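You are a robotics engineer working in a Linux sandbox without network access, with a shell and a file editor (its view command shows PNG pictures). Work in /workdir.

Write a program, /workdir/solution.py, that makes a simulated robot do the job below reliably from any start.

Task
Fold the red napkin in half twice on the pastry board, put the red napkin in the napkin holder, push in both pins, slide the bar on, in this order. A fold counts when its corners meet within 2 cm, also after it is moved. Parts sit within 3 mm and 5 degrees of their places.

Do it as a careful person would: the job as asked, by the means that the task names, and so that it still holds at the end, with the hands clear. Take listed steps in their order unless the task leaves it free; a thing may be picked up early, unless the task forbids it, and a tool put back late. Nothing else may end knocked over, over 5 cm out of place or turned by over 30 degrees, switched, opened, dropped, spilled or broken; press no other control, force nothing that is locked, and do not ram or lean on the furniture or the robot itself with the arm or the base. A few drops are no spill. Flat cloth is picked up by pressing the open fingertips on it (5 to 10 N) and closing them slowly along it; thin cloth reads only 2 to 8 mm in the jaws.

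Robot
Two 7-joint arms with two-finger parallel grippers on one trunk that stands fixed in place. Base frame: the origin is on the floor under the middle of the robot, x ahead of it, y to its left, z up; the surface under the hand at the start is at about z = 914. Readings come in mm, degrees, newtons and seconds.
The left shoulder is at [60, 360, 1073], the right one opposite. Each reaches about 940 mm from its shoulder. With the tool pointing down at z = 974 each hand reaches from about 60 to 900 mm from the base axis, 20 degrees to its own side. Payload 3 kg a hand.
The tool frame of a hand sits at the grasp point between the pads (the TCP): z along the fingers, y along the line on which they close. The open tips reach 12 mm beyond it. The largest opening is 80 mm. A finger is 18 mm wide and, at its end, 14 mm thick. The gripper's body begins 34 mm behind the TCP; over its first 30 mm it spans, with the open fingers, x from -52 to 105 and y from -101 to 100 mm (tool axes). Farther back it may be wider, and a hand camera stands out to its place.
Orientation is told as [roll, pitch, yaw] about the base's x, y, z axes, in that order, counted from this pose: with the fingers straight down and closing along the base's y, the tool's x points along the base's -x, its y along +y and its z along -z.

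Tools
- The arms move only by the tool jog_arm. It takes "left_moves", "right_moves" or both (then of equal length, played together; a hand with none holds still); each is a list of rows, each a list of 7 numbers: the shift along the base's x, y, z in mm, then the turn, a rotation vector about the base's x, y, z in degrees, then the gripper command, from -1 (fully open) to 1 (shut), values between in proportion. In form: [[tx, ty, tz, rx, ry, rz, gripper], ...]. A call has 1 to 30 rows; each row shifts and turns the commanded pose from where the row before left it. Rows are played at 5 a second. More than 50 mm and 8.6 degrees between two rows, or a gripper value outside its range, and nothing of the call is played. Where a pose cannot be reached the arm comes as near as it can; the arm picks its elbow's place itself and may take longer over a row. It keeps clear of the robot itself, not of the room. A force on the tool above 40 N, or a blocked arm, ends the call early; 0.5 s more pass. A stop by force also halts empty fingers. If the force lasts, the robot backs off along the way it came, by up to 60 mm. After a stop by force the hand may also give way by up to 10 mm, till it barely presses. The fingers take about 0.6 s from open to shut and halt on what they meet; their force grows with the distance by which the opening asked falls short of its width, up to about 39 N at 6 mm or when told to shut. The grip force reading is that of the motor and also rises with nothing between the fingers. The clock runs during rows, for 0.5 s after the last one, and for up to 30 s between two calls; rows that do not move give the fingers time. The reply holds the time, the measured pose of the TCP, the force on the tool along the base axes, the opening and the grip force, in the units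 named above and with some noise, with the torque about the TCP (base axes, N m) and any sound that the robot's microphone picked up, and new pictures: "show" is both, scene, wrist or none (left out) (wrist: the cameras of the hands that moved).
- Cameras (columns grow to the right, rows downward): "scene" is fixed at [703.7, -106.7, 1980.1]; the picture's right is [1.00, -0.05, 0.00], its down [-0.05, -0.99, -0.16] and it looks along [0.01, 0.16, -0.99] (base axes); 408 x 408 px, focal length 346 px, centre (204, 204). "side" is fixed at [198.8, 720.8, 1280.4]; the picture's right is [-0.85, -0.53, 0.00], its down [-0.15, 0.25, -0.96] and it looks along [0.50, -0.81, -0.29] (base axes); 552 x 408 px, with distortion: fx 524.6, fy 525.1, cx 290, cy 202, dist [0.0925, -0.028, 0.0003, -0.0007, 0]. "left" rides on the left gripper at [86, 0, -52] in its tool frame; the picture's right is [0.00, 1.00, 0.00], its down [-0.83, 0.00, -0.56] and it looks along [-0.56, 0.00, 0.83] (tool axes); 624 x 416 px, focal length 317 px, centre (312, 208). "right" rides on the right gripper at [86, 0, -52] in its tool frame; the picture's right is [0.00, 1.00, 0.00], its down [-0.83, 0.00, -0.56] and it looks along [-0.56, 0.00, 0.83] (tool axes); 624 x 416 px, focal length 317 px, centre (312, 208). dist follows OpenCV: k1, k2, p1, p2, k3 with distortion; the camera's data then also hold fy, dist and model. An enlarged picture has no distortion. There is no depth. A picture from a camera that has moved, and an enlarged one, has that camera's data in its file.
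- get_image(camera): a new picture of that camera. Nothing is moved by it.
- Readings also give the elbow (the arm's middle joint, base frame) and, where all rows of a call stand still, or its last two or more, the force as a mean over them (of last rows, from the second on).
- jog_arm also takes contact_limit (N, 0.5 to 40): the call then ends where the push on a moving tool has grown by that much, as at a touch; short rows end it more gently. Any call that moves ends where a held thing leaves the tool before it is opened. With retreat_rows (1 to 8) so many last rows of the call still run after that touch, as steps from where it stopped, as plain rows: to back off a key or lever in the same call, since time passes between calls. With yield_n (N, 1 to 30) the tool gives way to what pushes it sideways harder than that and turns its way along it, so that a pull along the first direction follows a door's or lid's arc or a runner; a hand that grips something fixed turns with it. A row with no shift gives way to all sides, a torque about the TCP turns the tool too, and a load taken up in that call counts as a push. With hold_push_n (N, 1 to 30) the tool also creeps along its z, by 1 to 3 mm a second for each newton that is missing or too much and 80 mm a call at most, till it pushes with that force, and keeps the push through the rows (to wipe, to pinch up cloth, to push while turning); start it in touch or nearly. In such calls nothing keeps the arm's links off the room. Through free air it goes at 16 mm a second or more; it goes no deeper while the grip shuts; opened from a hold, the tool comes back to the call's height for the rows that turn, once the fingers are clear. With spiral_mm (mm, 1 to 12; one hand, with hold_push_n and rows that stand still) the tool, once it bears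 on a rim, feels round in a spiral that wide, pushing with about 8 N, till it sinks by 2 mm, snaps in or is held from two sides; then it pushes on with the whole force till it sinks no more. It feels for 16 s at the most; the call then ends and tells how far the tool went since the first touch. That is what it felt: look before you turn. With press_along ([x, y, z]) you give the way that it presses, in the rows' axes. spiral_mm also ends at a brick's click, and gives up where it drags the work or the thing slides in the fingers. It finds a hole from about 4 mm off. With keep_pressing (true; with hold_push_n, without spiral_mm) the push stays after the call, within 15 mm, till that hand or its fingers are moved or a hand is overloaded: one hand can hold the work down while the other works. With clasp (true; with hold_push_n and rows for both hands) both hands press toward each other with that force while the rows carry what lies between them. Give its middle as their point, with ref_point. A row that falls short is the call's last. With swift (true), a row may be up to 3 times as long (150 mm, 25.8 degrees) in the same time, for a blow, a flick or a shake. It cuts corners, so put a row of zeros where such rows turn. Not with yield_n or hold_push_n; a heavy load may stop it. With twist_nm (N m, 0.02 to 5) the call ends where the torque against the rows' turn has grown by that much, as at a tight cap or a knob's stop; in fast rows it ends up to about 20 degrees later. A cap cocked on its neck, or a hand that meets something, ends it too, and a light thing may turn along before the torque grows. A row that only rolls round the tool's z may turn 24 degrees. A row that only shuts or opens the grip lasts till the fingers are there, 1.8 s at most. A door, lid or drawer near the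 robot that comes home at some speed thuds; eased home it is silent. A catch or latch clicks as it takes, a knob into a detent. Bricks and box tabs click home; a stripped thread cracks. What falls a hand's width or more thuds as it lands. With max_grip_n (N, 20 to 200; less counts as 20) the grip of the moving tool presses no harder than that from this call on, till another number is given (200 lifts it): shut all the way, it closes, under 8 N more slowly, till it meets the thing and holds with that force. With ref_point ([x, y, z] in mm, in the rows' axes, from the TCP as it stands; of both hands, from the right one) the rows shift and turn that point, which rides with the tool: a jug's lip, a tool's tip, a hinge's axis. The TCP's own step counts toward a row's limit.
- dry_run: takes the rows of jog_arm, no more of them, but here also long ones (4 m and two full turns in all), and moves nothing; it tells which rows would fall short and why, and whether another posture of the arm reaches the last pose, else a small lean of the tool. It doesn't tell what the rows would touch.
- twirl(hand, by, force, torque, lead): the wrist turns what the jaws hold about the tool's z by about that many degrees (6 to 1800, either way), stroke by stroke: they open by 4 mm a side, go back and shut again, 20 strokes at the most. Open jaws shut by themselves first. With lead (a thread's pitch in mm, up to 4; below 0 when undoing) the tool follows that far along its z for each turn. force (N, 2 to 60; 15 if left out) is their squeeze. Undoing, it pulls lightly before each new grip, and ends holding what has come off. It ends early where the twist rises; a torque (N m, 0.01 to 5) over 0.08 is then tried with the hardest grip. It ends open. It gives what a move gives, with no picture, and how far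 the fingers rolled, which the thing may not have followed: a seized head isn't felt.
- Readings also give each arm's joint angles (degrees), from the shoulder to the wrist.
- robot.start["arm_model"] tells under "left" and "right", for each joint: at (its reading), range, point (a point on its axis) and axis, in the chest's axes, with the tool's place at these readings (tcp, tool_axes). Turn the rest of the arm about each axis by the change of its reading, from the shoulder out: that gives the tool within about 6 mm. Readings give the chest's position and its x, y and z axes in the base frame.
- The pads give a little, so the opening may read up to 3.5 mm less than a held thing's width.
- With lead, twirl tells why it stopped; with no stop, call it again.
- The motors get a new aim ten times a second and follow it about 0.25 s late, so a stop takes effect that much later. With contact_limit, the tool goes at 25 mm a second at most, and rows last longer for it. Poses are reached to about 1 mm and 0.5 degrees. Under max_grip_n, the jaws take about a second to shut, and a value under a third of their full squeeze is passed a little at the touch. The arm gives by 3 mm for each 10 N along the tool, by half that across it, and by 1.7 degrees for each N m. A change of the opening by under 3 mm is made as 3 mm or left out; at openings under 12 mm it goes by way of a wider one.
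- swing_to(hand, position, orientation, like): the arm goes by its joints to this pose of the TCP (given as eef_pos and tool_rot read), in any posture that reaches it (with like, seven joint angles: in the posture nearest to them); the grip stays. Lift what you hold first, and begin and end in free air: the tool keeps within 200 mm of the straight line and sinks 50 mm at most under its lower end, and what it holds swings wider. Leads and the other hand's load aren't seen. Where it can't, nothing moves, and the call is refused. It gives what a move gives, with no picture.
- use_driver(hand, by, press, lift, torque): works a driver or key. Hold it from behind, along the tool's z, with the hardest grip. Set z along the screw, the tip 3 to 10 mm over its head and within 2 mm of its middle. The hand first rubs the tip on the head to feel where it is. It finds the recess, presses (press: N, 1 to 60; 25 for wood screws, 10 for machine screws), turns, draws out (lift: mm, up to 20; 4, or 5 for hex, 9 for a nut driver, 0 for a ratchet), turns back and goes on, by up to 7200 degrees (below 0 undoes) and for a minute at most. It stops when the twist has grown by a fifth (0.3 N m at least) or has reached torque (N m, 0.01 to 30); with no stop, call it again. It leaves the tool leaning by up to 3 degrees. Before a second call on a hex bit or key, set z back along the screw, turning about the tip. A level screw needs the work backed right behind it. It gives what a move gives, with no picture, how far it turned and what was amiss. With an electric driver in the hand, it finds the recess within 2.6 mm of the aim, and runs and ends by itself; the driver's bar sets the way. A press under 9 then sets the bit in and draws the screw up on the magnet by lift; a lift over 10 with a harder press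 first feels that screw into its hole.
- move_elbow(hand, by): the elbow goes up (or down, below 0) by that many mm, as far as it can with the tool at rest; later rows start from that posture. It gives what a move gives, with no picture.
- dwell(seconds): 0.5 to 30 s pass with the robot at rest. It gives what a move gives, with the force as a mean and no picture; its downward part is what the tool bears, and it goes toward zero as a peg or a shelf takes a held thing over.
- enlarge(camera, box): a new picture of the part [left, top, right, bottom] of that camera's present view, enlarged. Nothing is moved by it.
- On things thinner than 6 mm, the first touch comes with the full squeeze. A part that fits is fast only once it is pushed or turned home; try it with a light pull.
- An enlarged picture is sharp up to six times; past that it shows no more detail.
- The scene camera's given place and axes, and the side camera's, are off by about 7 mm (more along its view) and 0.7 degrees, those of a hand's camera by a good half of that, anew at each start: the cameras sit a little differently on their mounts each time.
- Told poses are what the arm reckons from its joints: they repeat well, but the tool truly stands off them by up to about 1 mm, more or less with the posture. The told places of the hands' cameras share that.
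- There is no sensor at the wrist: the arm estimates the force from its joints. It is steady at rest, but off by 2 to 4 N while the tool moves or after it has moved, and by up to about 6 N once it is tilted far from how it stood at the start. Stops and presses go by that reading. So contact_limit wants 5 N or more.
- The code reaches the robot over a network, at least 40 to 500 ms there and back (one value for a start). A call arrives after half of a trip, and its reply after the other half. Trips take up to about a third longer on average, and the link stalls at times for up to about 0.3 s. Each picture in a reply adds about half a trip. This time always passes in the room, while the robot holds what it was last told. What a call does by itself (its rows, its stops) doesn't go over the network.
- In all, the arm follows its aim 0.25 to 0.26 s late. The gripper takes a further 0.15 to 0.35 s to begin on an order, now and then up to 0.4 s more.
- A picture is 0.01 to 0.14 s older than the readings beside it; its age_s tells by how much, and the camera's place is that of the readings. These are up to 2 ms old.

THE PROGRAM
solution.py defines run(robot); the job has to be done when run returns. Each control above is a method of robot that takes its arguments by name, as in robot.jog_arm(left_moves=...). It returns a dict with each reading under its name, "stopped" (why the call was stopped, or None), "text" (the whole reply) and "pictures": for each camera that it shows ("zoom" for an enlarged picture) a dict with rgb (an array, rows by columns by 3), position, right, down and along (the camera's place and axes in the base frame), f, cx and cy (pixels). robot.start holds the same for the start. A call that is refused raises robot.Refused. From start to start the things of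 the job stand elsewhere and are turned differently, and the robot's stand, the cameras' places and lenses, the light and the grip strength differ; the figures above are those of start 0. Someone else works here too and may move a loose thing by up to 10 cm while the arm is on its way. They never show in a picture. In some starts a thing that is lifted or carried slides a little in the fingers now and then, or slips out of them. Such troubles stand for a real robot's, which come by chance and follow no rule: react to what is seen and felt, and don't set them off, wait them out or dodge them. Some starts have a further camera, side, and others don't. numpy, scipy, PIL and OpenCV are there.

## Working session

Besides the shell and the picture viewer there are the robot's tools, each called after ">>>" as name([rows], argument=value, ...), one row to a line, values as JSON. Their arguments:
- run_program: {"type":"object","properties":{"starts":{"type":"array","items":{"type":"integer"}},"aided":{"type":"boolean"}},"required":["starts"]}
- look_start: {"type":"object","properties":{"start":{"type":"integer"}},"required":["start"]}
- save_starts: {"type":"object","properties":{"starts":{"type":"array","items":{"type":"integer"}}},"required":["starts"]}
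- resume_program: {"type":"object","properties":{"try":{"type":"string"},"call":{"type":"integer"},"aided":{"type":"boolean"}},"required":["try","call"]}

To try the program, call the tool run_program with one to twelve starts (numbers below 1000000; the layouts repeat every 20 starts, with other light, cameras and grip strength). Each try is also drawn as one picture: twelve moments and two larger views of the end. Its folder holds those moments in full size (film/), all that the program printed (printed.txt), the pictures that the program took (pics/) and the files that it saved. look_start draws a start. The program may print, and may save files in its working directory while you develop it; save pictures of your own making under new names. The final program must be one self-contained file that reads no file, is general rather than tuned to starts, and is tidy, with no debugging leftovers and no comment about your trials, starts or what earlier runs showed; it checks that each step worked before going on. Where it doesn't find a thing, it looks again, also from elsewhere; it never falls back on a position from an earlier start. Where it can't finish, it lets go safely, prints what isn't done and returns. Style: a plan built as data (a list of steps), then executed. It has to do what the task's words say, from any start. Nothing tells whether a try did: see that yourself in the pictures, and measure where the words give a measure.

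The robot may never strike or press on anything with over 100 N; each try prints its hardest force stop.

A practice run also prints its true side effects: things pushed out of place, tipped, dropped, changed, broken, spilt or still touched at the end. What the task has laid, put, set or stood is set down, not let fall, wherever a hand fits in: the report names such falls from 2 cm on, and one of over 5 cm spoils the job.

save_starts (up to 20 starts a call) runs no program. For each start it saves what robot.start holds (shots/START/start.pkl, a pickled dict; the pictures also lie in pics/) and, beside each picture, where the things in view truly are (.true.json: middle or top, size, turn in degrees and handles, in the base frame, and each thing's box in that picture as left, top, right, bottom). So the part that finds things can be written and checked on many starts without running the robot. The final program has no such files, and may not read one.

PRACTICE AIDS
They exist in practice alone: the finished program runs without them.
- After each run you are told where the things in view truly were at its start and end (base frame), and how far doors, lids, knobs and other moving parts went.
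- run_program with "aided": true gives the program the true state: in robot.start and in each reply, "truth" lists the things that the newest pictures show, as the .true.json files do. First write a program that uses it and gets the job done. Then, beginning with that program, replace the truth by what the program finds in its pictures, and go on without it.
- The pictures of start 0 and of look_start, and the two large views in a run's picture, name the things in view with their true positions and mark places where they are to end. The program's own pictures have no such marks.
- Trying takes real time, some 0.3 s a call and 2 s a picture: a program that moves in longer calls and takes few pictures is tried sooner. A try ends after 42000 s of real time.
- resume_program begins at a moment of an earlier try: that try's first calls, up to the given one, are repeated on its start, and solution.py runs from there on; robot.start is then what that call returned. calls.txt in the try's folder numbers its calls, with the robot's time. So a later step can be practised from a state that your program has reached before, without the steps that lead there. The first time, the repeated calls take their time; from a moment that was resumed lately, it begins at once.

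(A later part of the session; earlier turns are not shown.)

```bash
cd /workdir && wc -l src/*.py && cat src/1_head.py src/2_arms.py
```

```text
  147 src/1_head.py
  116 src/2_arms.py
  389 src/3_vision.py
  224 src/4_cloth.py
  289 src/5_parts.py
   72 src/6_plan.py
 1237 total
"""Fold the napkin twice, lay it in its holder, push in the pins, slide the bar on.

Everything is found with the two hand cameras, which are first calibrated on the counter.
Neither arm reaches both the parts and the holder, so the left hand sets each part down on
the cleared board and the right hand takes it from there.
Units are mm, degrees and newtons, in the base frame.
"""
import itertools
import math
from contextlib import suppress
from functools import partial
from typing import Callable, NamedTuple, Optional

import cv2
import numpy as np
from scipy.optimize import least_squares, minimize
from scipy.spatial.transform import Rotation

LEFT, RIGHT = HANDS = ("left", "right")
SIDE = {LEFT: 1, RIGHT: -1}
OTHER = {LEFT: RIGHT, RIGHT: LEFT}
X, Y, Z = np.eye(3)

# The robot.
DOWN = np.diag([-1.0, 1.0, -1.0])
SHOULDER = {h: np.array([60.0, 360.0 * SIDE[h], 1073.0]) for h in HANDS}
FLANGE, WRIST_OFFSET, WRIST_REACH = 207, 88, 703
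TIP = 12                # from the TCP to the fingertips
FINGER = (18, 14)       # width and thickness of a fingertip
STIFFNESS = 2.3         # N for each mm that a hand is told to go into a surface
EMPTY_GAP = 0.9         # shut jaws that read less hold nothing

# The things.
COUNTER = 914
NAPKIN = 298
BOARD_SIZE, BOARD_TOP = 350, COUNTER + 12
HOLDER_FLOOR, HOLDER_TOP, HOLDER_INSIDE = COUNTER + 8, COUNTER + 26, 210
BLOCK_TOP, BLOCK_DEPTH = COUNTER + 20, 16
PIN_LENGTH, PIN_RADIUS, PIN_SPACING, SOCKET_DEPTH = 56, 4, 232, 18
BAR_LENGTH, BAR_WIDTH, BAR_HEIGHT = 254, 22, 18


class Failed(Exception):
    """A step did not work."""


# ---------------------------------------------------------------- geometry

def vec(*values):
    return np.array(values, float)


def norm(v):
    return float(np.linalg.norm(v))


def unit(v):
    return v / norm(v)


def at(p, z):
    return vec(p[0], p[1], z)


def heading(v):
    return math.degrees(math.atan2(v[1], v[0]))


def toward(angle):
    return vec(math.cos(math.radians(angle)), math.sin(math.radians(angle)), 0)


def wrap(angle, period):
    return (angle + period / 2) % period - period / 2


def turn(rotvec):
    return Rotation.from_rotvec(rotvec, degrees=True).as_matrix()


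def turn_between(a, b):
    return Rotation.from_matrix(b @ a.T).as_rotvec(degrees=True)


def tool(yaw, lean=0.0, azimuth=None):
    """Axes of a hand that points down, yawed, with its fingers then leant toward an azimuth."""
    azimuth = yaw if azimuth is None else azimuth
    return turn(lean * toward(azimuth - 90)) @ turn(yaw * Z) @ DOWN


def in_reach(hand, p, axes):
    z = axes[:, 2]
    d = p - FLANGE * z - SHOULDER[hand]
    return math.hypot(d @ z, norm(d - (d @ z) * z) - WRIST_OFFSET) < WRIST_REACH


def least_lean(hand, *stops):
    """The smallest lean with which a hand reaches every (point, yaw, azimuth)."""
    for lean in range(41):
        if all(in_reach(hand, p, tool(yaw, lean, azimuth)) for p, yaw, azimuth in stops):
            return lean
    raise Failed(f"the {hand} hand does not reach that far")


def tip_drop(axes, gap):
    """How far the lowest corner of the fingertips lies below the TCP."""
    return float(np.abs(axes[2]) @ [FINGER[0] / 2, gap / 2 + FINGER[1], TIP])


class Rect(NamedTuple):
    """A level rectangle: u runs along its length and w across it, to the left of u."""
    centre: np.ndarray
    yaw: float
    length: float = 0.0
    width: float = 0.0

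    @property
    def u(self):
        return toward(self.yaw)

    @property
    def w(self):
        return toward(self.yaw + 90)

    def point(self, along, across=0.0, up=0.0):
        return self.centre + self.u * along + self.w * across + Z * up

    def corner(self, end, side):
        return self.point(end * self.length / 2, side * self.width / 2)

    def corners(self):
        return np.array([self.corner(end, side) for end in (-1, 1) for side in (-1, 1)])

    def margin(self, p):
        """How far points lie inside the nearest edge."""
        d = p - self.centre
        return np.minimum(self.length / 2 - np.abs(d @ self.u), self.width / 2 - np.abs(d @ self.w))


def bounding_rect(points, yaw=0.0):
    """The smallest rectangle round the points, with u within 45 degrees of yaw."""
    yaw += wrap(cv2.minAreaRect(points[:, :2].astype(np.float32))[2] - yaw, 90)
    axes = turn(yaw * Z)
    low, high = (points @ axes).min(0), (points @ axes).max(0)
    return Rect(axes @ (low + high) / 2, yaw, *(high - low)[:2])


# ---------------------------------------------------------------- motion

class Arms:
    """Moves the hands to absolute poses, keeping track of what they were last told."""

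    def __init__(self, robot):
        self.robot = robot
        self.reply = robot.start
        self.aim = {h: self.pose(h) for h in HANDS}
        self.opening = dict.fromkeys(HANDS, 80)

    def pos(self, hand):
        return vec(*self.reply[hand + "_eef_pos"])

    def pose(self, hand):
        angles = self.reply[hand + "_tool_rot"]
        return self.pos(hand), Rotation.from_euler("xyz", angles, degrees=True).as_matrix() @ DOWN

    def gap(self, hand):
        return self.reply[hand + "_finger_gap"]

    def load(self, hand):
        return self.reply[hand + "_contact_force"][2]

    def holds(self, hand):
        return self.opening[hand] == 0 and self.gap(hand) > EMPTY_GAP

    def play(self, paths, open_to=None, **options):
        """Play equally long lists of poses. Tells whether the hands got to their end.

        With open_to, the jaws open evenly on the way.
        """
        count = len(next(iter(paths.values())))
        grips = {h: 1 - np.linspace(self.opening[h], open_to or self.opening[h], count + 1)[1:] / 40
                 for h in paths}
        self.opening.update({h: open_to or self.opening[h] for h in paths})
        for first in range(0, count, 30):
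            moves = {}
            for hand, path in paths.items():
                poses = [self.aim[hand]] + path[first:first + 30]
                moves[hand + "_moves"] = [
                    np.r_[q - p, turn_between(a, b), grip].tolist()
                    for (p, a), (q, b), grip in zip(poses, poses[1:], grips[hand][first:])]
                self.aim[hand] = poses[-1]
            self.reply = self.robot.jog_arm(**moves, **options)
            astray = any(norm(self.aim[h][0] - self.pos(h)) > 22 for h in paths)
            if self.reply["stopped"] or "out of reach" in self.reply["text"] or astray:
                self.aim.update({h: self.pose(h) for h in paths})
                return False
        return True

    def attempt(self, goals, step=40.0, turn_step=8.2, **options):
        """Take each hand through (waypoints..., end axes or None) in straight lines."""
        routes = {h: [self.aim[h][0], *goal[:-1]] for h, goal in goals.items()}
        turns = {h: np.zeros(3) if goal[-1] is None else turn_between(self.aim[h][1], goal[-1])
                 for h, goal in goals.items()}
        legs = np.max([np.linalg.norm(np.diff(r, axis=0), axis=1) for r in routes.values()], 0)
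        legs += 1e-3
        rows = max(legs.sum() / step, max(norm(t) for t in turns.values()) / turn_step)
        counts = np.ceil(rows * legs / legs.sum()).astype(int)
        paths = {}
        for hand, route in routes.items():
            points = [a + (b - a) * k / n for a, b, n in zip(route, route[1:], counts)
                      for k in range(1, n + 1)]
            paths[hand] = [(p, turn(turns[hand] * k / len(points)) @ self.aim[hand][1])
                           for k, p in enumerate(points, 1)]
        return self.play(paths, **options)

    def move(self, goals, step=40.0, **options):
        if not self.attempt(goals, step, **options):
            raise Failed(self.reply["stopped"] or "a hand fell short of its goal")

    def settle(self, hands):
        """In free air, take out what is left between the aim and the measured pose."""
        for _ in range(3):
            paths = {h: [self.aim[h]] for h in hands
                     if norm((self.aim[h][0] - self.pos(h)) * vec(1, 1, 0.5)) > 0.7
                     or norm(turn_between(self.aim[h][1], self.pose(h)[1])) > 0.35}
            if not paths:
                return
            self.aim.update({h: self.pose(h) for h in paths})
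            self.play(paths)

    def shift(self, offsets, step=40.0):
        self.move({h: (self.aim[h][0] + d, None) for h, d in offsets.items()}, step)

    def jaws(self, hands, opening, rows=1):
        self.opening.update(dict.fromkeys(hands, opening))
        self.play({h: [self.aim[h]] * rows for h in hands})

    def press(self, forces, surface, spots=None):
        """Lower the fingertips on a surface till each hand pushes with its force.

        Gives for each hand the commanded height at which it would just touch.
        """
        spots = spots or {h: self.aim[h][0] for h in forces}
        level = {h: surface + tip_drop(self.aim[h][1], self.opening[h]) for h in forces}
        self.move({h: (at(spots[h], level[h] + 22), at(spots[h], level[h] + 5), None)
                   for h in forces}, step=25)
        free = {h: self.load(h) for h in forces}
        down = {h: 5 + forces[h] / STIFFNESS for h in forces}
        for _ in range(6):
            self.shift({h: -Z * d for h, d in down.items()}, step=4)
            push = {h: self.load(h) - free[h] for h in forces}
            down = {h: float(np.clip((forces[h] - push[h]) / STIFFNESS, -2.5, 2.5))
                    for h in forces if not -1.5 < push[h] - forces[h] < 2}
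            if not down:
                return {h: self.aim[h][0][2] + push[h] / STIFFNESS for h in forces}
        raise Failed("the fingertips do not settle on the surface")

    def feel_in(self, hand):
        """Feel round in a small spiral till the held part drops into place."""
        self.play({hand: [self.aim[hand]] * 2}, hold_push_n=12, spiral_mm=4)
        self.aim[hand] = self.pose(hand)
```

```bash
cd /workdir && cat src/4_cloth.py
```

```text
# ---------------------------------------------------------------- the job

class Job:
    """The robot, and what it has found out so far."""

    def __init__(self, robot):
        self.robot = robot
        self.arms = Arms(robot)
        self.mount = {h: np.zeros(6) for h in HANDS}
        self.stone = {}
        self.board = self.holder = self.napkin = None
        self.views = []         # the pictures of the last survey
        self.surveyed = None    # the arms' reply at that time
        self.attempt = 0        # how often the present step has been tried before
        self.stray = None       # where a part was last known to be after it got away

    def view(self, hand):
        picture = self.robot.get_image(camera=hand)["pictures"][hand]
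        if hand not in self.stone:
            self.stone[hand] = stone_tone(picture["rgb"])
        return View(picture, self.arms.pose(hand), self.arms.gap(hand), self.mount[hand],
                    self.stone[hand])


def mirrored(hand, x, y, z, yaw, lean=0.0, azimuth=0.0):
    """A pose given for the left hand, as either hand takes it on its own side."""
    side = SIDE[hand]
    return vec(x, y * side, z), tool(yaw * side, lean, azimuth * side)


def aside(hand):
    return mirrored(hand, 600, 330, 1090, -90)


def reaching(hand, p, yaw, azimuth=None):
    """The most upright axes with that yaw in which a hand reaches a point."""
    azimuth = heading(p - SHOULDER[hand]) if azimuth is None else azimuth
    return tool(yaw, least_lean(hand, (p, yaw, azimuth)), azimuth)


def calibrate(job):
    views = {h: [] for h in HANDS}
    for pose in [(560, 230, 1150, 0), (660, 190, 1030, -60, 20, 120), (700, 210, 1060, -70),
                 (660, 190, 1020, -150)]:
        job.arms.move({h: mirrored(h, *pose) for h in HANDS})
        for hand in HANDS:
            views[hand].append(job.view(hand))
    job.mount = {h: fit_mount(views[h]) for h in HANDS}


# ---------------------------------------------------------------- the napkin

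CLOTH_TCP = BOARD_TOP + TIP
HANG = 142      # the height at which a napkin held by its crease hangs clear of the board
# Legs (lean of the hand at the end, [(distance back, height), ...]) by which it is laid down.
FIRST_LAY = [(12, [(0, HANG)]), (4, [(4, 132), (66, 116)]), (12, [(118, 72), (175, 8)])]
SECOND_LAY = [(0, [(0, HANG), (3, 131), (60, 118), (105, 114)]), (12, [(150, 68), (205, 8)])]


def look_at_board(job):
    for x, y, z in [(700, 130, 1130), (740, 170, 1230), (640, 230, 1230)]:
        job.arms.opening.update(dict.fromkeys(HANDS, 80))
        job.arms.move({h: mirrored(h, x, y, z, -90) for h in HANDS})
        views = [job.view(h) for h in HANDS]
        with suppress(Failed):
            job.board = find_board(views)
            return views
    raise Failed("the pastry board is not in view")


def survey(job):
    """The napkin as it lies on the board; it is looked at anew once the arms have moved."""
    if job.surveyed is not job.arms.reply:
        job.views = look_at_board(job)
        job.napkin = napkin_rect(napkin_outline(job.views, job.board), job.board.yaw)
        job.surveyed = job.arms.reply
    return job.napkin


def measures(job, length, width):
    """Whether the napkin's outline has these shares of its full size."""
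    napkin = survey(job)
    return all(-28 < size - share * NAPKIN < 14
               for size, share in ((napkin.length, length), (napkin.width, width)))


def check_unmoved(job):
    """A last look from close by, before the fingers go down on the napkin."""
    area = job.napkin._replace(length=job.napkin.length + 80, width=job.napkin.width + 80)
    if agreement(job.views, [job.view(RIGHT)], area) < 0.45:
        raise Failed("the napkin has been moved")


def check_held(job, hands):
    for hand in hands:
        if not job.arms.holds(hand):
            raise Failed(f"the {hand} hand holds nothing")


def gather(job, hands):
    """Draw all layers under the open fingertips up into a ridge, then grip that by its sides."""
    arms = job.arms
    touch = arms.press(dict.fromkeys(hands, 9), BOARD_TOP + 1)
    arms.play({h: [arms.aim[h]] * 12 for h in hands}, open_to=40)
    arms.move({h: (at(arms.aim[h][0], touch[h] + 9), None) for h in hands}, step=6)
    arms.jaws(hands, 0)


def hang_and_lay(job, way, grips, legs):
    """Lift a ridge till both halves hang, then lay them down as one, going back along a way.

    grips gives for each hand its place across the way and its axes.
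    """
    arms = job.arms
    for lean, leg in legs:
        check_held(job, grips)
        arms.move({h: (*[way.point(-back, across, up) for back, up in leg],
                       turn(-lean * way.w) @ axes) for h, (across, axes) in grips.items()}, step=12)
    check_held(job, grips)
    arms.jaws(grips, 50)
    arms.shift(dict.fromkeys(grips, 50 * Z - 12 * way.u), step=15)


def fold_once(job):
    """Both hands lift the open napkin by the line across its middle."""
    if not measures(job, 1, 1):
        raise Failed("the napkin does not lie open")
    arms, board, napkin, inset = job.arms, job.board, job.napkin, 45
    arms.opening.update(dict.fromkeys(HANDS, 40))
    arms.move({h: (napkin.point(0, (napkin.width / 2 - inset) * SIDE[h], 55),
                   tool(napkin.yaw - 90 * SIDE[h])) for h in HANDS})
    check_unmoved(job)
    arms.press(dict.fromkeys(HANDS, 7), BOARD_TOP + 1)
    arms.jaws(HANDS, 0, rows=2)
    arms.shift(dict.fromkeys(HANDS, 20 * Z), step=10)
    way = Rect(at(board.point(np.clip(805 - board.centre[0], 5, 60), 8), CLOTH_TCP), board.yaw)
    grips = {h: ((NAPKIN / 2 - inset - 2) * SIDE[h], tool(way.yaw - 90 * SIDE[h])) for h in HANDS}
    hang_and_lay(job, way, grips, FIRST_LAY)


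def fold_again(job):
    """The right hand lifts the strip by its middle and lays the new crease toward the holder."""
    if not measures(job, 0.5, 1):
        raise Failed("the napkin does not lie folded in half")
    arms, board, napkin = job.arms, job.board, job.napkin
    end = at(board.point(-80, -135), CLOTH_TCP)
    ways = [Rect(end + 205 * toward(yaw), yaw) for yaw in board.yaw + np.arange(90, 115)]
    way = next((w for w in ways if in_reach(RIGHT, w.point(0, 0, HANG), DOWN)), ways[-1])
    axes = reaching(RIGHT, napkin.point(0, 0, 135), napkin.yaw, napkin.yaw)
    arms.move({RIGHT: (napkin.point(0, 0, 45), axes), LEFT: aside(LEFT)})
    check_unmoved(job)
    gather(job, [RIGHT])
    arms.shift({RIGHT: 110 * Z}, step=12)
    axes = reaching(RIGHT, way.point(0, 0, HANG), way.yaw - 90)
    hang_and_lay(job, way, {RIGHT: (0, axes)}, SECOND_LAY)


def slide_napkin(job, hand, centre, by, surface, end_yaw):
    """Press on the napkin's middle with open fingers, then shift and turn it as one piece."""
    arms = job.arms
    lean = least_lean(hand, (centre + 50 * Z, end_yaw, end_yaw))
    arms.opening[hand] = 80
    arms.move({hand: (at(job.napkin.centre, surface + 60), tool(end_yaw - by, lean)),
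               OTHER[hand]: aside(OTHER[hand])})
    arms.press({hand: 8}, surface)
    goal = at(centre, arms.aim[hand][0][2])
    for yaw in (end_yaw - 0.45 * by, end_yaw):
        arms.move({hand: (goal, tool(yaw, lean))}, step=10, turn_step=6.5)
    arms.shift({hand: 50 * Z})


def look_for_holder(job):
    """Find the holder with the right hand's camera. Gives the view that showed it."""
    middle = job.holder.centre if job.holder else vec(690, -325, 0)
    for x, y, z in [(0, -45, 1095), (0, -120, 1190), (-40, 20, 1190)]:
        job.arms.opening[RIGHT] = 80
        job.arms.move({RIGHT: (at(middle + vec(x, y, 0), z), tool(90)), LEFT: aside(LEFT)})
        view = job.view(RIGHT)
        with suppress(Failed):
            job.holder = find_holder([view])
            return view
    raise Failed("the napkin holder is not in view")


def carry_napkin(job):
    """Take the crease that faces the holder and draw the square in, low, so that it stays flat.

    One finger holds the layers down while the other turns the crease up against it.
    """
    arms, napkin, holder = job.arms, job.napkin, job.holder
    opening, flap = 32 + 4 * job.attempt, 18 + 4 * job.attempt
    pinned = napkin.point(0, flap - napkin.width / 2)
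    arms.opening[RIGHT] = opening
    arms.move({RIGHT: (at(pinned - opening / 2 * napkin.w, CLOTH_TCP + 60),
                       tool(napkin.yaw, 3, napkin.yaw + 90))})
    check_unmoved(job)
    touch = arms.press({RIGHT: 5}, BOARD_TOP + 3)[RIGHT]
    arms.attempt({RIGHT: (at(pinned - 7 * napkin.w, arms.aim[RIGHT][0][2]), None)}, 2, open_to=14)
    arms.move({RIGHT: (at(pinned - 6 * napkin.w, touch - 1), None)})
    arms.jaws([RIGHT], 0)
    check_held(job, [RIGHT])
    arms.move({RIGHT: (at(arms.aim[RIGHT][0] - 25 * napkin.w, CLOTH_TCP + 40), None)}, step=12)
    check_held(job, [RIGHT])
    end = holder.point(0, 10 - napkin.width / 2)
    arms.move({RIGHT: (at(end + 110 * holder.w, CLOTH_TCP + 40), at(end + 30 * holder.w, CLOTH_TCP + 25),
                       at(end, HOLDER_FLOOR + TIP + 7), tool(holder.yaw))}, step=16)
    check_held(job, [RIGHT])
    arms.jaws([RIGHT], 30)
    arms.shift({RIGHT: 50 * Z}, step=20)
    job.napkin = napkin._replace(centre=holder.centre)


def centred_in_holder(job):
    view = look_for_holder(job)
    holder = job.holder
    napkin = job.napkin = find_checks([view], holder.point(0, 0, 8), holder.yaw)
    return norm((napkin.centre - holder.centre)[:2]) < 18 and abs(napkin.yaw - holder.yaw) < 8


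def centre_napkin(job):
    by = job.holder.yaw - job.napkin.yaw
    slide_napkin(job, RIGHT, job.holder.centre, by, HOLDER_FLOOR + 4, 90)
```

```bash
cd /workdir && cat src/5_parts.py src/6_plan.py
```

```text
# ---------------------------------------------------------------- the pins and the bar

CARRY = COUNTER + 34    # the height at which a part's underside clears what lies on the counter
PIN_HOLD = 45           # from a pin's foot to the TCP
BAR_HOLD = 15           # from the bar's underside to the TCP
PIN_SHOWING = PIN_LENGTH - SOCKET_DEPTH
LEFT_SPOTS = [(700, 350), (620, 450), (790, 430), (600, 290), (790, 250), (690, 530)]
OTHER_SPOTS = [(680, 120), (680, -80), (660, -260), (660, -420), (830, 60), (830, -200)]


def relay(job):
    """A spot on the board that both hands reach."""
    return job.board.point(70 - BOARD_SIZE / 2)


def socket(job, end):
    return at(job.holder.point(end * PIN_SPACING / 2), HOLDER_TOP)


def search(job, spots, z, finder):
    """Hold the nearer hand over one spot after another till finder(hand) gives something."""
    for spot in spots:
        hand, p = LEFT if spot[1] > 0 else RIGHT, at(spot, z)
        job.arms.opening[hand] = 80
        with suppress(Failed):
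            job.arms.move({hand: (p, reaching(hand, p + 40 * X, -90 * SIDE[hand])),
                           OTHER[hand]: aside(OTHER[hand])})
            return hand, finder(hand)
    raise Failed("the part is nowhere to be seen")


def nearest(points, p, within, name):
    best = min(points, key=lambda q: norm((q - p)[:2]), default=None)
    if best is None or norm((best - p)[:2]) > within:
        raise Failed(f"{name} is not where it should be")
    return best


def exact_socket(view, guess):
    return nearest(find_rings([view], Rect(guess, 0, 40, 40), 0.2), guess, 8, "the socket")


def lower(job, hand, z, limit=7, step=2):
    """Go down toward a height till something is met. Gives the height that is reached."""
    arms = job.arms
    arms.attempt({hand: (at(arms.aim[hand][0], z), None)}, step, contact_limit=limit)
    return arms.pos(hand)[2]


def check_width(job, hand, width):
    if not width - 3.5 < job.arms.gap(hand) < width + 2:
        raise Failed(f"the part is not in the {hand} hand")


def take(job, hand, width, z):
    """Shut the fingers on a part and lift it."""
    job.arms.jaws([hand], 0)
    check_width(job, hand, width)
    job.arms.move({hand: (at(job.arms.aim[hand][0], z), None)}, step=12)


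def let_go(job, hand, rise):
    job.arms.jaws([hand], max(32, job.arms.gap(hand) + 10))
    job.arms.shift({hand: rise * Z}, step=20)


def set_on_board(job, hand, hold):
    """Set down at the relay spot a part whose underside is so far below the TCP."""
    arms, spot, width = job.arms, relay(job), job.arms.gap(hand)
    arms.move({hand: (at(spot, arms.aim[hand][0][2]), tool(job.board.yaw - 90 * SIDE[hand]))}, 30)
    arms.move({hand: (spot + (hold + 9) * Z, None)}, step=15)
    check_width(job, hand, width)
    lower(job, hand, COUNTER + hold - 4, limit=8)
    let_go(job, hand, 45)


def grip_pin(job, hand, foot, height):
    """Home in on an upright pin, take it by its top and lift it clear."""
    arms, top = job.arms, foot[2] + height
    arms.opening[hand] = 32
    for _ in range(4):
        arms.move({hand: (at(foot, top + 32), tool(-90 * SIDE[hand]))})
        feet = upright_pins(job.view(hand), foot[2], height)
        guess, foot = foot, nearest(feet, foot, 150, "the pin")
        if norm(foot - guess) < 8:
            break
    arms.move({hand: (at(foot, top + 17), None)}, step=20)
    arms.settle([hand])
    z = top - PIN_LENGTH + PIN_HOLD
    if lower(job, hand, z, limit=10, step=5) > z + 4:
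        raise Failed("the fingers do not get round the pin")
    take(job, hand, 2 * PIN_RADIUS, CARRY + PIN_HOLD)


def look_for_lying_pin(job, hand):
    views = []
    for by in (-35, 70):
        job.arms.shift({hand: by * X})
        views.append(job.view(hand))
    return lying_pin(*views)


def reach_down(job, hand, spot, axes, opening):
    """Bring the open fingertips down beside a lying pin. Tells whether they got low enough."""
    arms, drop = job.arms, tip_drop(axes, opening)
    arms.opening[hand] = opening
    arms.move({hand: (spot + 75 * Z, axes)})
    arms.move({hand: (spot + (drop + 26) * Z, None)}, step=20)
    arms.settle([hand])
    tips = lower(job, hand, spot[2] + drop - 14, step=3) - drop
    arms.move({hand: (arms.pos(hand) + 0.7 * Z, None)})
    return tips < spot[2] + 2


def bring_lying_pin(job, hand, pin):
    """Take a lying pin by its ends, beside whatever it has rolled against, to the board."""
    yaw = wrap(pin.yaw, 180) - 90 * SIDE[hand]
    for beside in (0, 7, -7):
        if reach_down(job, hand, pin.point(0, beside), reaching(hand, pin.centre, yaw), 68):
            take(job, hand, PIN_LENGTH, CARRY + TIP)
            return set_on_board(job, hand, TIP)
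    raise Failed("the fingers do not get down to the pin")


def stand_up_pin(job, hand, pin):
    """Take a lying pin by one end and swing the hand till the pin stands near the board's edge."""
    arms, side, lean = job.arms, SIDE[hand], 12
    yaw = wrap(pin.yaw + 110 * side, 180) - 110 * side
    if not reach_down(job, hand, pin.centre - 22 * toward(yaw), tool(yaw, lean), 28):
        raise Failed("the fingers do not get down to the pin")
    take(job, hand, 2 * PIN_RADIUS, BOARD_TOP + 30)
    spot = job.board.point(25 - BOARD_SIZE / 2, 40 * side)
    arms.move({hand: (spot + 30 * Z, tool(180, lean))})
    arms.move({hand: (spot + 58 * Z, tool(180, lean - 45))})
    arms.move({hand: (spot + 62 * Z, tool(180, lean - 90))})
    arms.settle([hand])
    lower(job, hand, BOARD_TOP + 38, limit=6, step=1)
    arms.jaws([hand], 32)
    arms.move({hand: (spot + vec(-25, 0, 56), spot + vec(-25, 0, 120), None)}, step=15)
    arms.move({hand: (spot + 130 * Z, tool(180))})
    arms.move({hand: (spot + 130 * Z, tool(-90 * side))})


def recover_pin(job):
    """Stand a pin that got away on the board again. Tells whether there was one."""
    for _ in range(3):
        if any(upright_pins(view, BOARD_TOP, PIN_LENGTH) for view in look_at_board(job)):
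            return True
        try:
            hand, pin = search(job, [job.stray, *OTHER_SPOTS, *LEFT_SPOTS], 1060,
                               partial(look_for_lying_pin, job))
        except Failed:
            return False
        job.stray = relay(job)
        if job.board.margin(pin.centre) > 35 and norm(pin.centre - job.stray) < 60:
            stand_up_pin(job, hand, pin)
        else:
            bring_lying_pin(job, hand, pin)
    return True


def fetch_pin(job):
    """The left hand draws a pin from the block and stands it on the board."""
    if job.stray is not None and recover_pin(job):
        return
    height = PIN_LENGTH - BLOCK_DEPTH
    hand, foot = search(job, LEFT_SPOTS, 1100, lambda h: nearest(
        upright_pins(job.view(h), BLOCK_TOP, height), relay(job), 800, "the pin"))
    grip_pin(job, hand, foot, height)
    set_on_board(job, hand, PIN_HOLD)


def insert_pin(job, end):
    """The right hand takes the pin from the board and feeds it into a socket."""
    arms, rim, goal = job.arms, HOLDER_TOP + PIN_HOLD, socket(job, end)
    arms.move({LEFT: aside(LEFT), RIGHT: (at(relay(job) - 100 * Y, 1040), tool(90))})
    grip_pin(job, RIGHT, relay(job), PIN_LENGTH)
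    for _ in range(3):
        arms.move({RIGHT: (at(goal, rim + 28), None)}, step=30)
        view, guess = job.view(RIGHT), goal
        rings = find_rings([view], Rect(guess, 0, 240, 240), 1.0)
        goal = exact_socket(view, nearest(rings, guess, 112, "the socket"))
        if norm(goal - guess) < 8:
            break
    arms.move({RIGHT: (at(goal, rim + 6), None)}, step=15)
    arms.settle([RIGHT])
    check_width(job, RIGHT, 2 * PIN_RADIUS)
    if lower(job, RIGHT, rim - SOCKET_DEPTH + 2) > rim - 5:
        arms.feel_in(RIGHT)
    if arms.pos(RIGHT)[2] > rim - 1.2:
        raise Failed("the pin does not enter its socket")
    let_go(job, RIGHT, 45)


def pin_stands(job, end):
    """Whether a pin stands in the near (-1) or the far socket."""
    feet = upright_pins(look_for_holder(job), HOLDER_TOP, PIN_SHOWING)
    return any(norm(foot - socket(job, end)) < 10 for foot in feet)


def push_pin_home(job, end):
    """Press on the pin's head with shut fingers; their height tells whether it is home."""
    arms, head = job.arms, socket(job, end) + PIN_SHOWING * Z
    arms.opening[RIGHT] = 0
    arms.move({RIGHT: (head + (TIP + 20) * Z, tool(90))})
    proud = lower(job, RIGHT, head[2] + TIP - 12, limit=26, step=3) - TIP - head[2]
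    arms.shift({RIGHT: 40 * Z})
    if not -5 < proud < 2:
        raise Failed(f"the pin's head is {proud:.0f} mm from its place")


def grip_bar(job, hand, bar, yaw):
    arms = job.arms
    arms.opening[hand] = 32
    arms.move({hand: (bar.centre + 60 * Z, tool(yaw))})
    arms.move({hand: (bar.centre + 38 * Z, None)})
    arms.settle([hand])
    z = bar.centre[2] + BAR_HOLD
    if lower(job, hand, z, limit=10, step=5) > z + 5:
        raise Failed("the fingers do not get round the bar")
    take(job, hand, BAR_WIDTH, max(CARRY + BAR_HOLD, z + 20))


def fetch_bar(job):
    """Lay the bar across the board."""
    arms, spots, levels = job.arms, LEFT_SPOTS, [COUNTER]
    if job.stray is not None:
        look_at_board(job)
        spots, levels = [job.stray, *OTHER_SPOTS, *spots], [COUNTER, BOARD_TOP, HOLDER_TOP]

    def close_look(hand):
        bar = find_bar(job.view(hand), levels)
        for _ in range(3):
            across = wrap(bar.yaw + 90 + 45 * SIDE[hand], 180) - 45 * SIDE[hand]
            p = bar.centre - 30 * toward(across) + 125 * Z
            arms.move({hand: (p, reaching(hand, p, across))})
            guess, bar = bar, find_bar(job.view(hand), levels, bar.centre)
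            if norm(bar.centre - guess.centre) < 15:
                return bar
        raise Failed("the bar is not where it seemed to be")

    hand, bar = search(job, spots, 1120, close_look)
    if norm(bar.centre - relay(job)) > 20 or abs(wrap(bar.yaw - 90, 180)) > 15:
        grip_bar(job, hand, bar, wrap(bar.yaw + 60 * SIDE[hand], 180) - 60 * SIDE[hand])
        set_on_board(job, hand, BAR_HOLD)


def slide_bar_on(job):
    """The right hand takes the bar from the board and lowers it over both pins.

    Bar and pins are each seen a quarter turn before the hand's pose at them, so that what is
    left of the camera's error cancels.
    """
    arms, spot, home = job.arms, relay(job), HOLDER_TOP + BAR_HOLD
    above = home + PIN_SHOWING + 10
    arms.opening[RIGHT] = 32
    arms.move({LEFT: aside(LEFT), RIGHT: (at(spot - 120 * Y, 1040), tool(50))})
    arms.move({RIGHT: (spot + vec(-35, 0, BAR_HEIGHT + 68), tool(0))})
    bar = bar_on_board(job.view(RIGHT), spot)
    grip_bar(job, RIGHT, bar, wrap(bar.yaw - 90, 180) + 90)
    arms.move({RIGHT: (at(bar.centre - 30 * Y, above), at(job.holder.point(0, -40), above),
                       tool(job.holder.yaw + 90))}, step=30)
    view = job.view(RIGHT)
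    job.holder = find_holder([view])
    near, far = [exact_socket(view, socket(job, end)) for end in (-1, 1)]
    arms.move({RIGHT: (at((near + far) / 2, above - 2), tool(heading(far - near) + 180))})
    arms.settle([RIGHT])
    check_width(job, RIGHT, BAR_WIDTH)
    if lower(job, RIGHT, home - 4, limit=9) > home + 4:
        arms.feel_in(RIGHT)
    if arms.pos(RIGHT)[2] > home + 12:
        raise Failed("the bar does not slide down the pins")
    let_go(job, RIGHT, 60)


def bar_is_on(job):
    job.arms.opening[RIGHT] = 80
    job.arms.move({RIGHT: (at(job.holder.point(0, -30), 1095), tool(90)), LEFT: aside(LEFT)})
    view = job.view(RIGHT)
    face = Rect(at(job.holder.centre, HOLDER_TOP + BAR_HEIGHT), job.holder.yaw, BAR_LENGTH,
                BAR_WIDTH)
    return bar_likeness(view, face) > 2


def stand_clear(job):
    job.arms.opening.update(dict.fromkeys(HANDS, 80))
    job.arms.move({h: aside(h) for h in HANDS})


# ---------------------------------------------------------------- the plan

class Step(NamedTuple):
    """Actions to run in turn, and again if one fails or the goal is not seen to be reached."""
    name: str
    actions: list
    goal: Optional[Callable] = None
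    tries: int = 3
    mend: list = []     # what is done before a further try


PLAN = [
    Step("calibrate the hand cameras", [calibrate]),
    Step("fold the napkin in half", [fold_once], partial(measures, length=0.5, width=1)),
    Step("fold the napkin in half again", [fold_again], partial(measures, length=0.5, width=0.5)),
    Step("put the napkin in the holder", [survey, look_for_holder, carry_napkin]),
    Step("centre the napkin in the holder", [centre_napkin], centred_in_holder),
    Step("put in the far pin", [fetch_pin, partial(insert_pin, end=1)],
         partial(pin_stands, end=1), tries=6),
    Step("push the far pin home", [look_for_holder, partial(push_pin_home, end=1)]),
    Step("put in the near pin", [fetch_pin, partial(insert_pin, end=-1)],
         partial(pin_stands, end=-1), tries=6),
    Step("push the near pin home", [look_for_holder, partial(push_pin_home, end=-1)]),
    Step("slide the bar on", [fetch_bar, slide_bar_on], bar_is_on, tries=6),
    Step("take the hands away", [stand_clear]),
]


def back_off(job):
    """Set down whatever is held, let go and raise the hands."""
    arms = job.arms
    for hand in HANDS:
        gap = arms.gap(hand)
        if arms.opening[hand] == 0:
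            job.stray = arms.pos(hand)
        if arms.holds(hand) and gap > 6.5:
            hold = PIN_HOLD if gap < 12 else BAR_HOLD
            with suppress(Failed):
                arms.move({hand: (at(arms.pos(hand), HOLDER_TOP + 65), None)}, step=10)
                set_on_board(job, hand, hold)
            job.stray = arms.pos(hand)
        if arms.holds(hand):
            lower(job, hand, COUNTER + TIP, step=4)
        arms.jaws([hand], min(80, arms.gap(hand) + 30))
        arms.attempt({hand: (at(arms.pos(hand), max(arms.pos(hand)[2], 1040)), None)})


def carry_out(job, step):
    """Tells whether the step's goal was reached."""
    job.stray = None
    for job.attempt in range(step.tries + 1):
        try:
            if step.goal and step.goal(job):
                return True
            if job.attempt < step.tries:
                for action in (step.mend if job.attempt else []) + step.actions:
                    action(job)
                if not step.goal:
                    return True
        except (Failed, job.robot.Refused) as trouble:
            print(f"{step.name}: {trouble}")
            back_off(job)
    return False


def run(robot):
    job = Job(robot)
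    for number, step in enumerate(PLAN):
        if not carry_out(job, step):
            print("Not done:", "; ".join(left.name for left in PLAN[number:]))
            return
    print("Done.")
```

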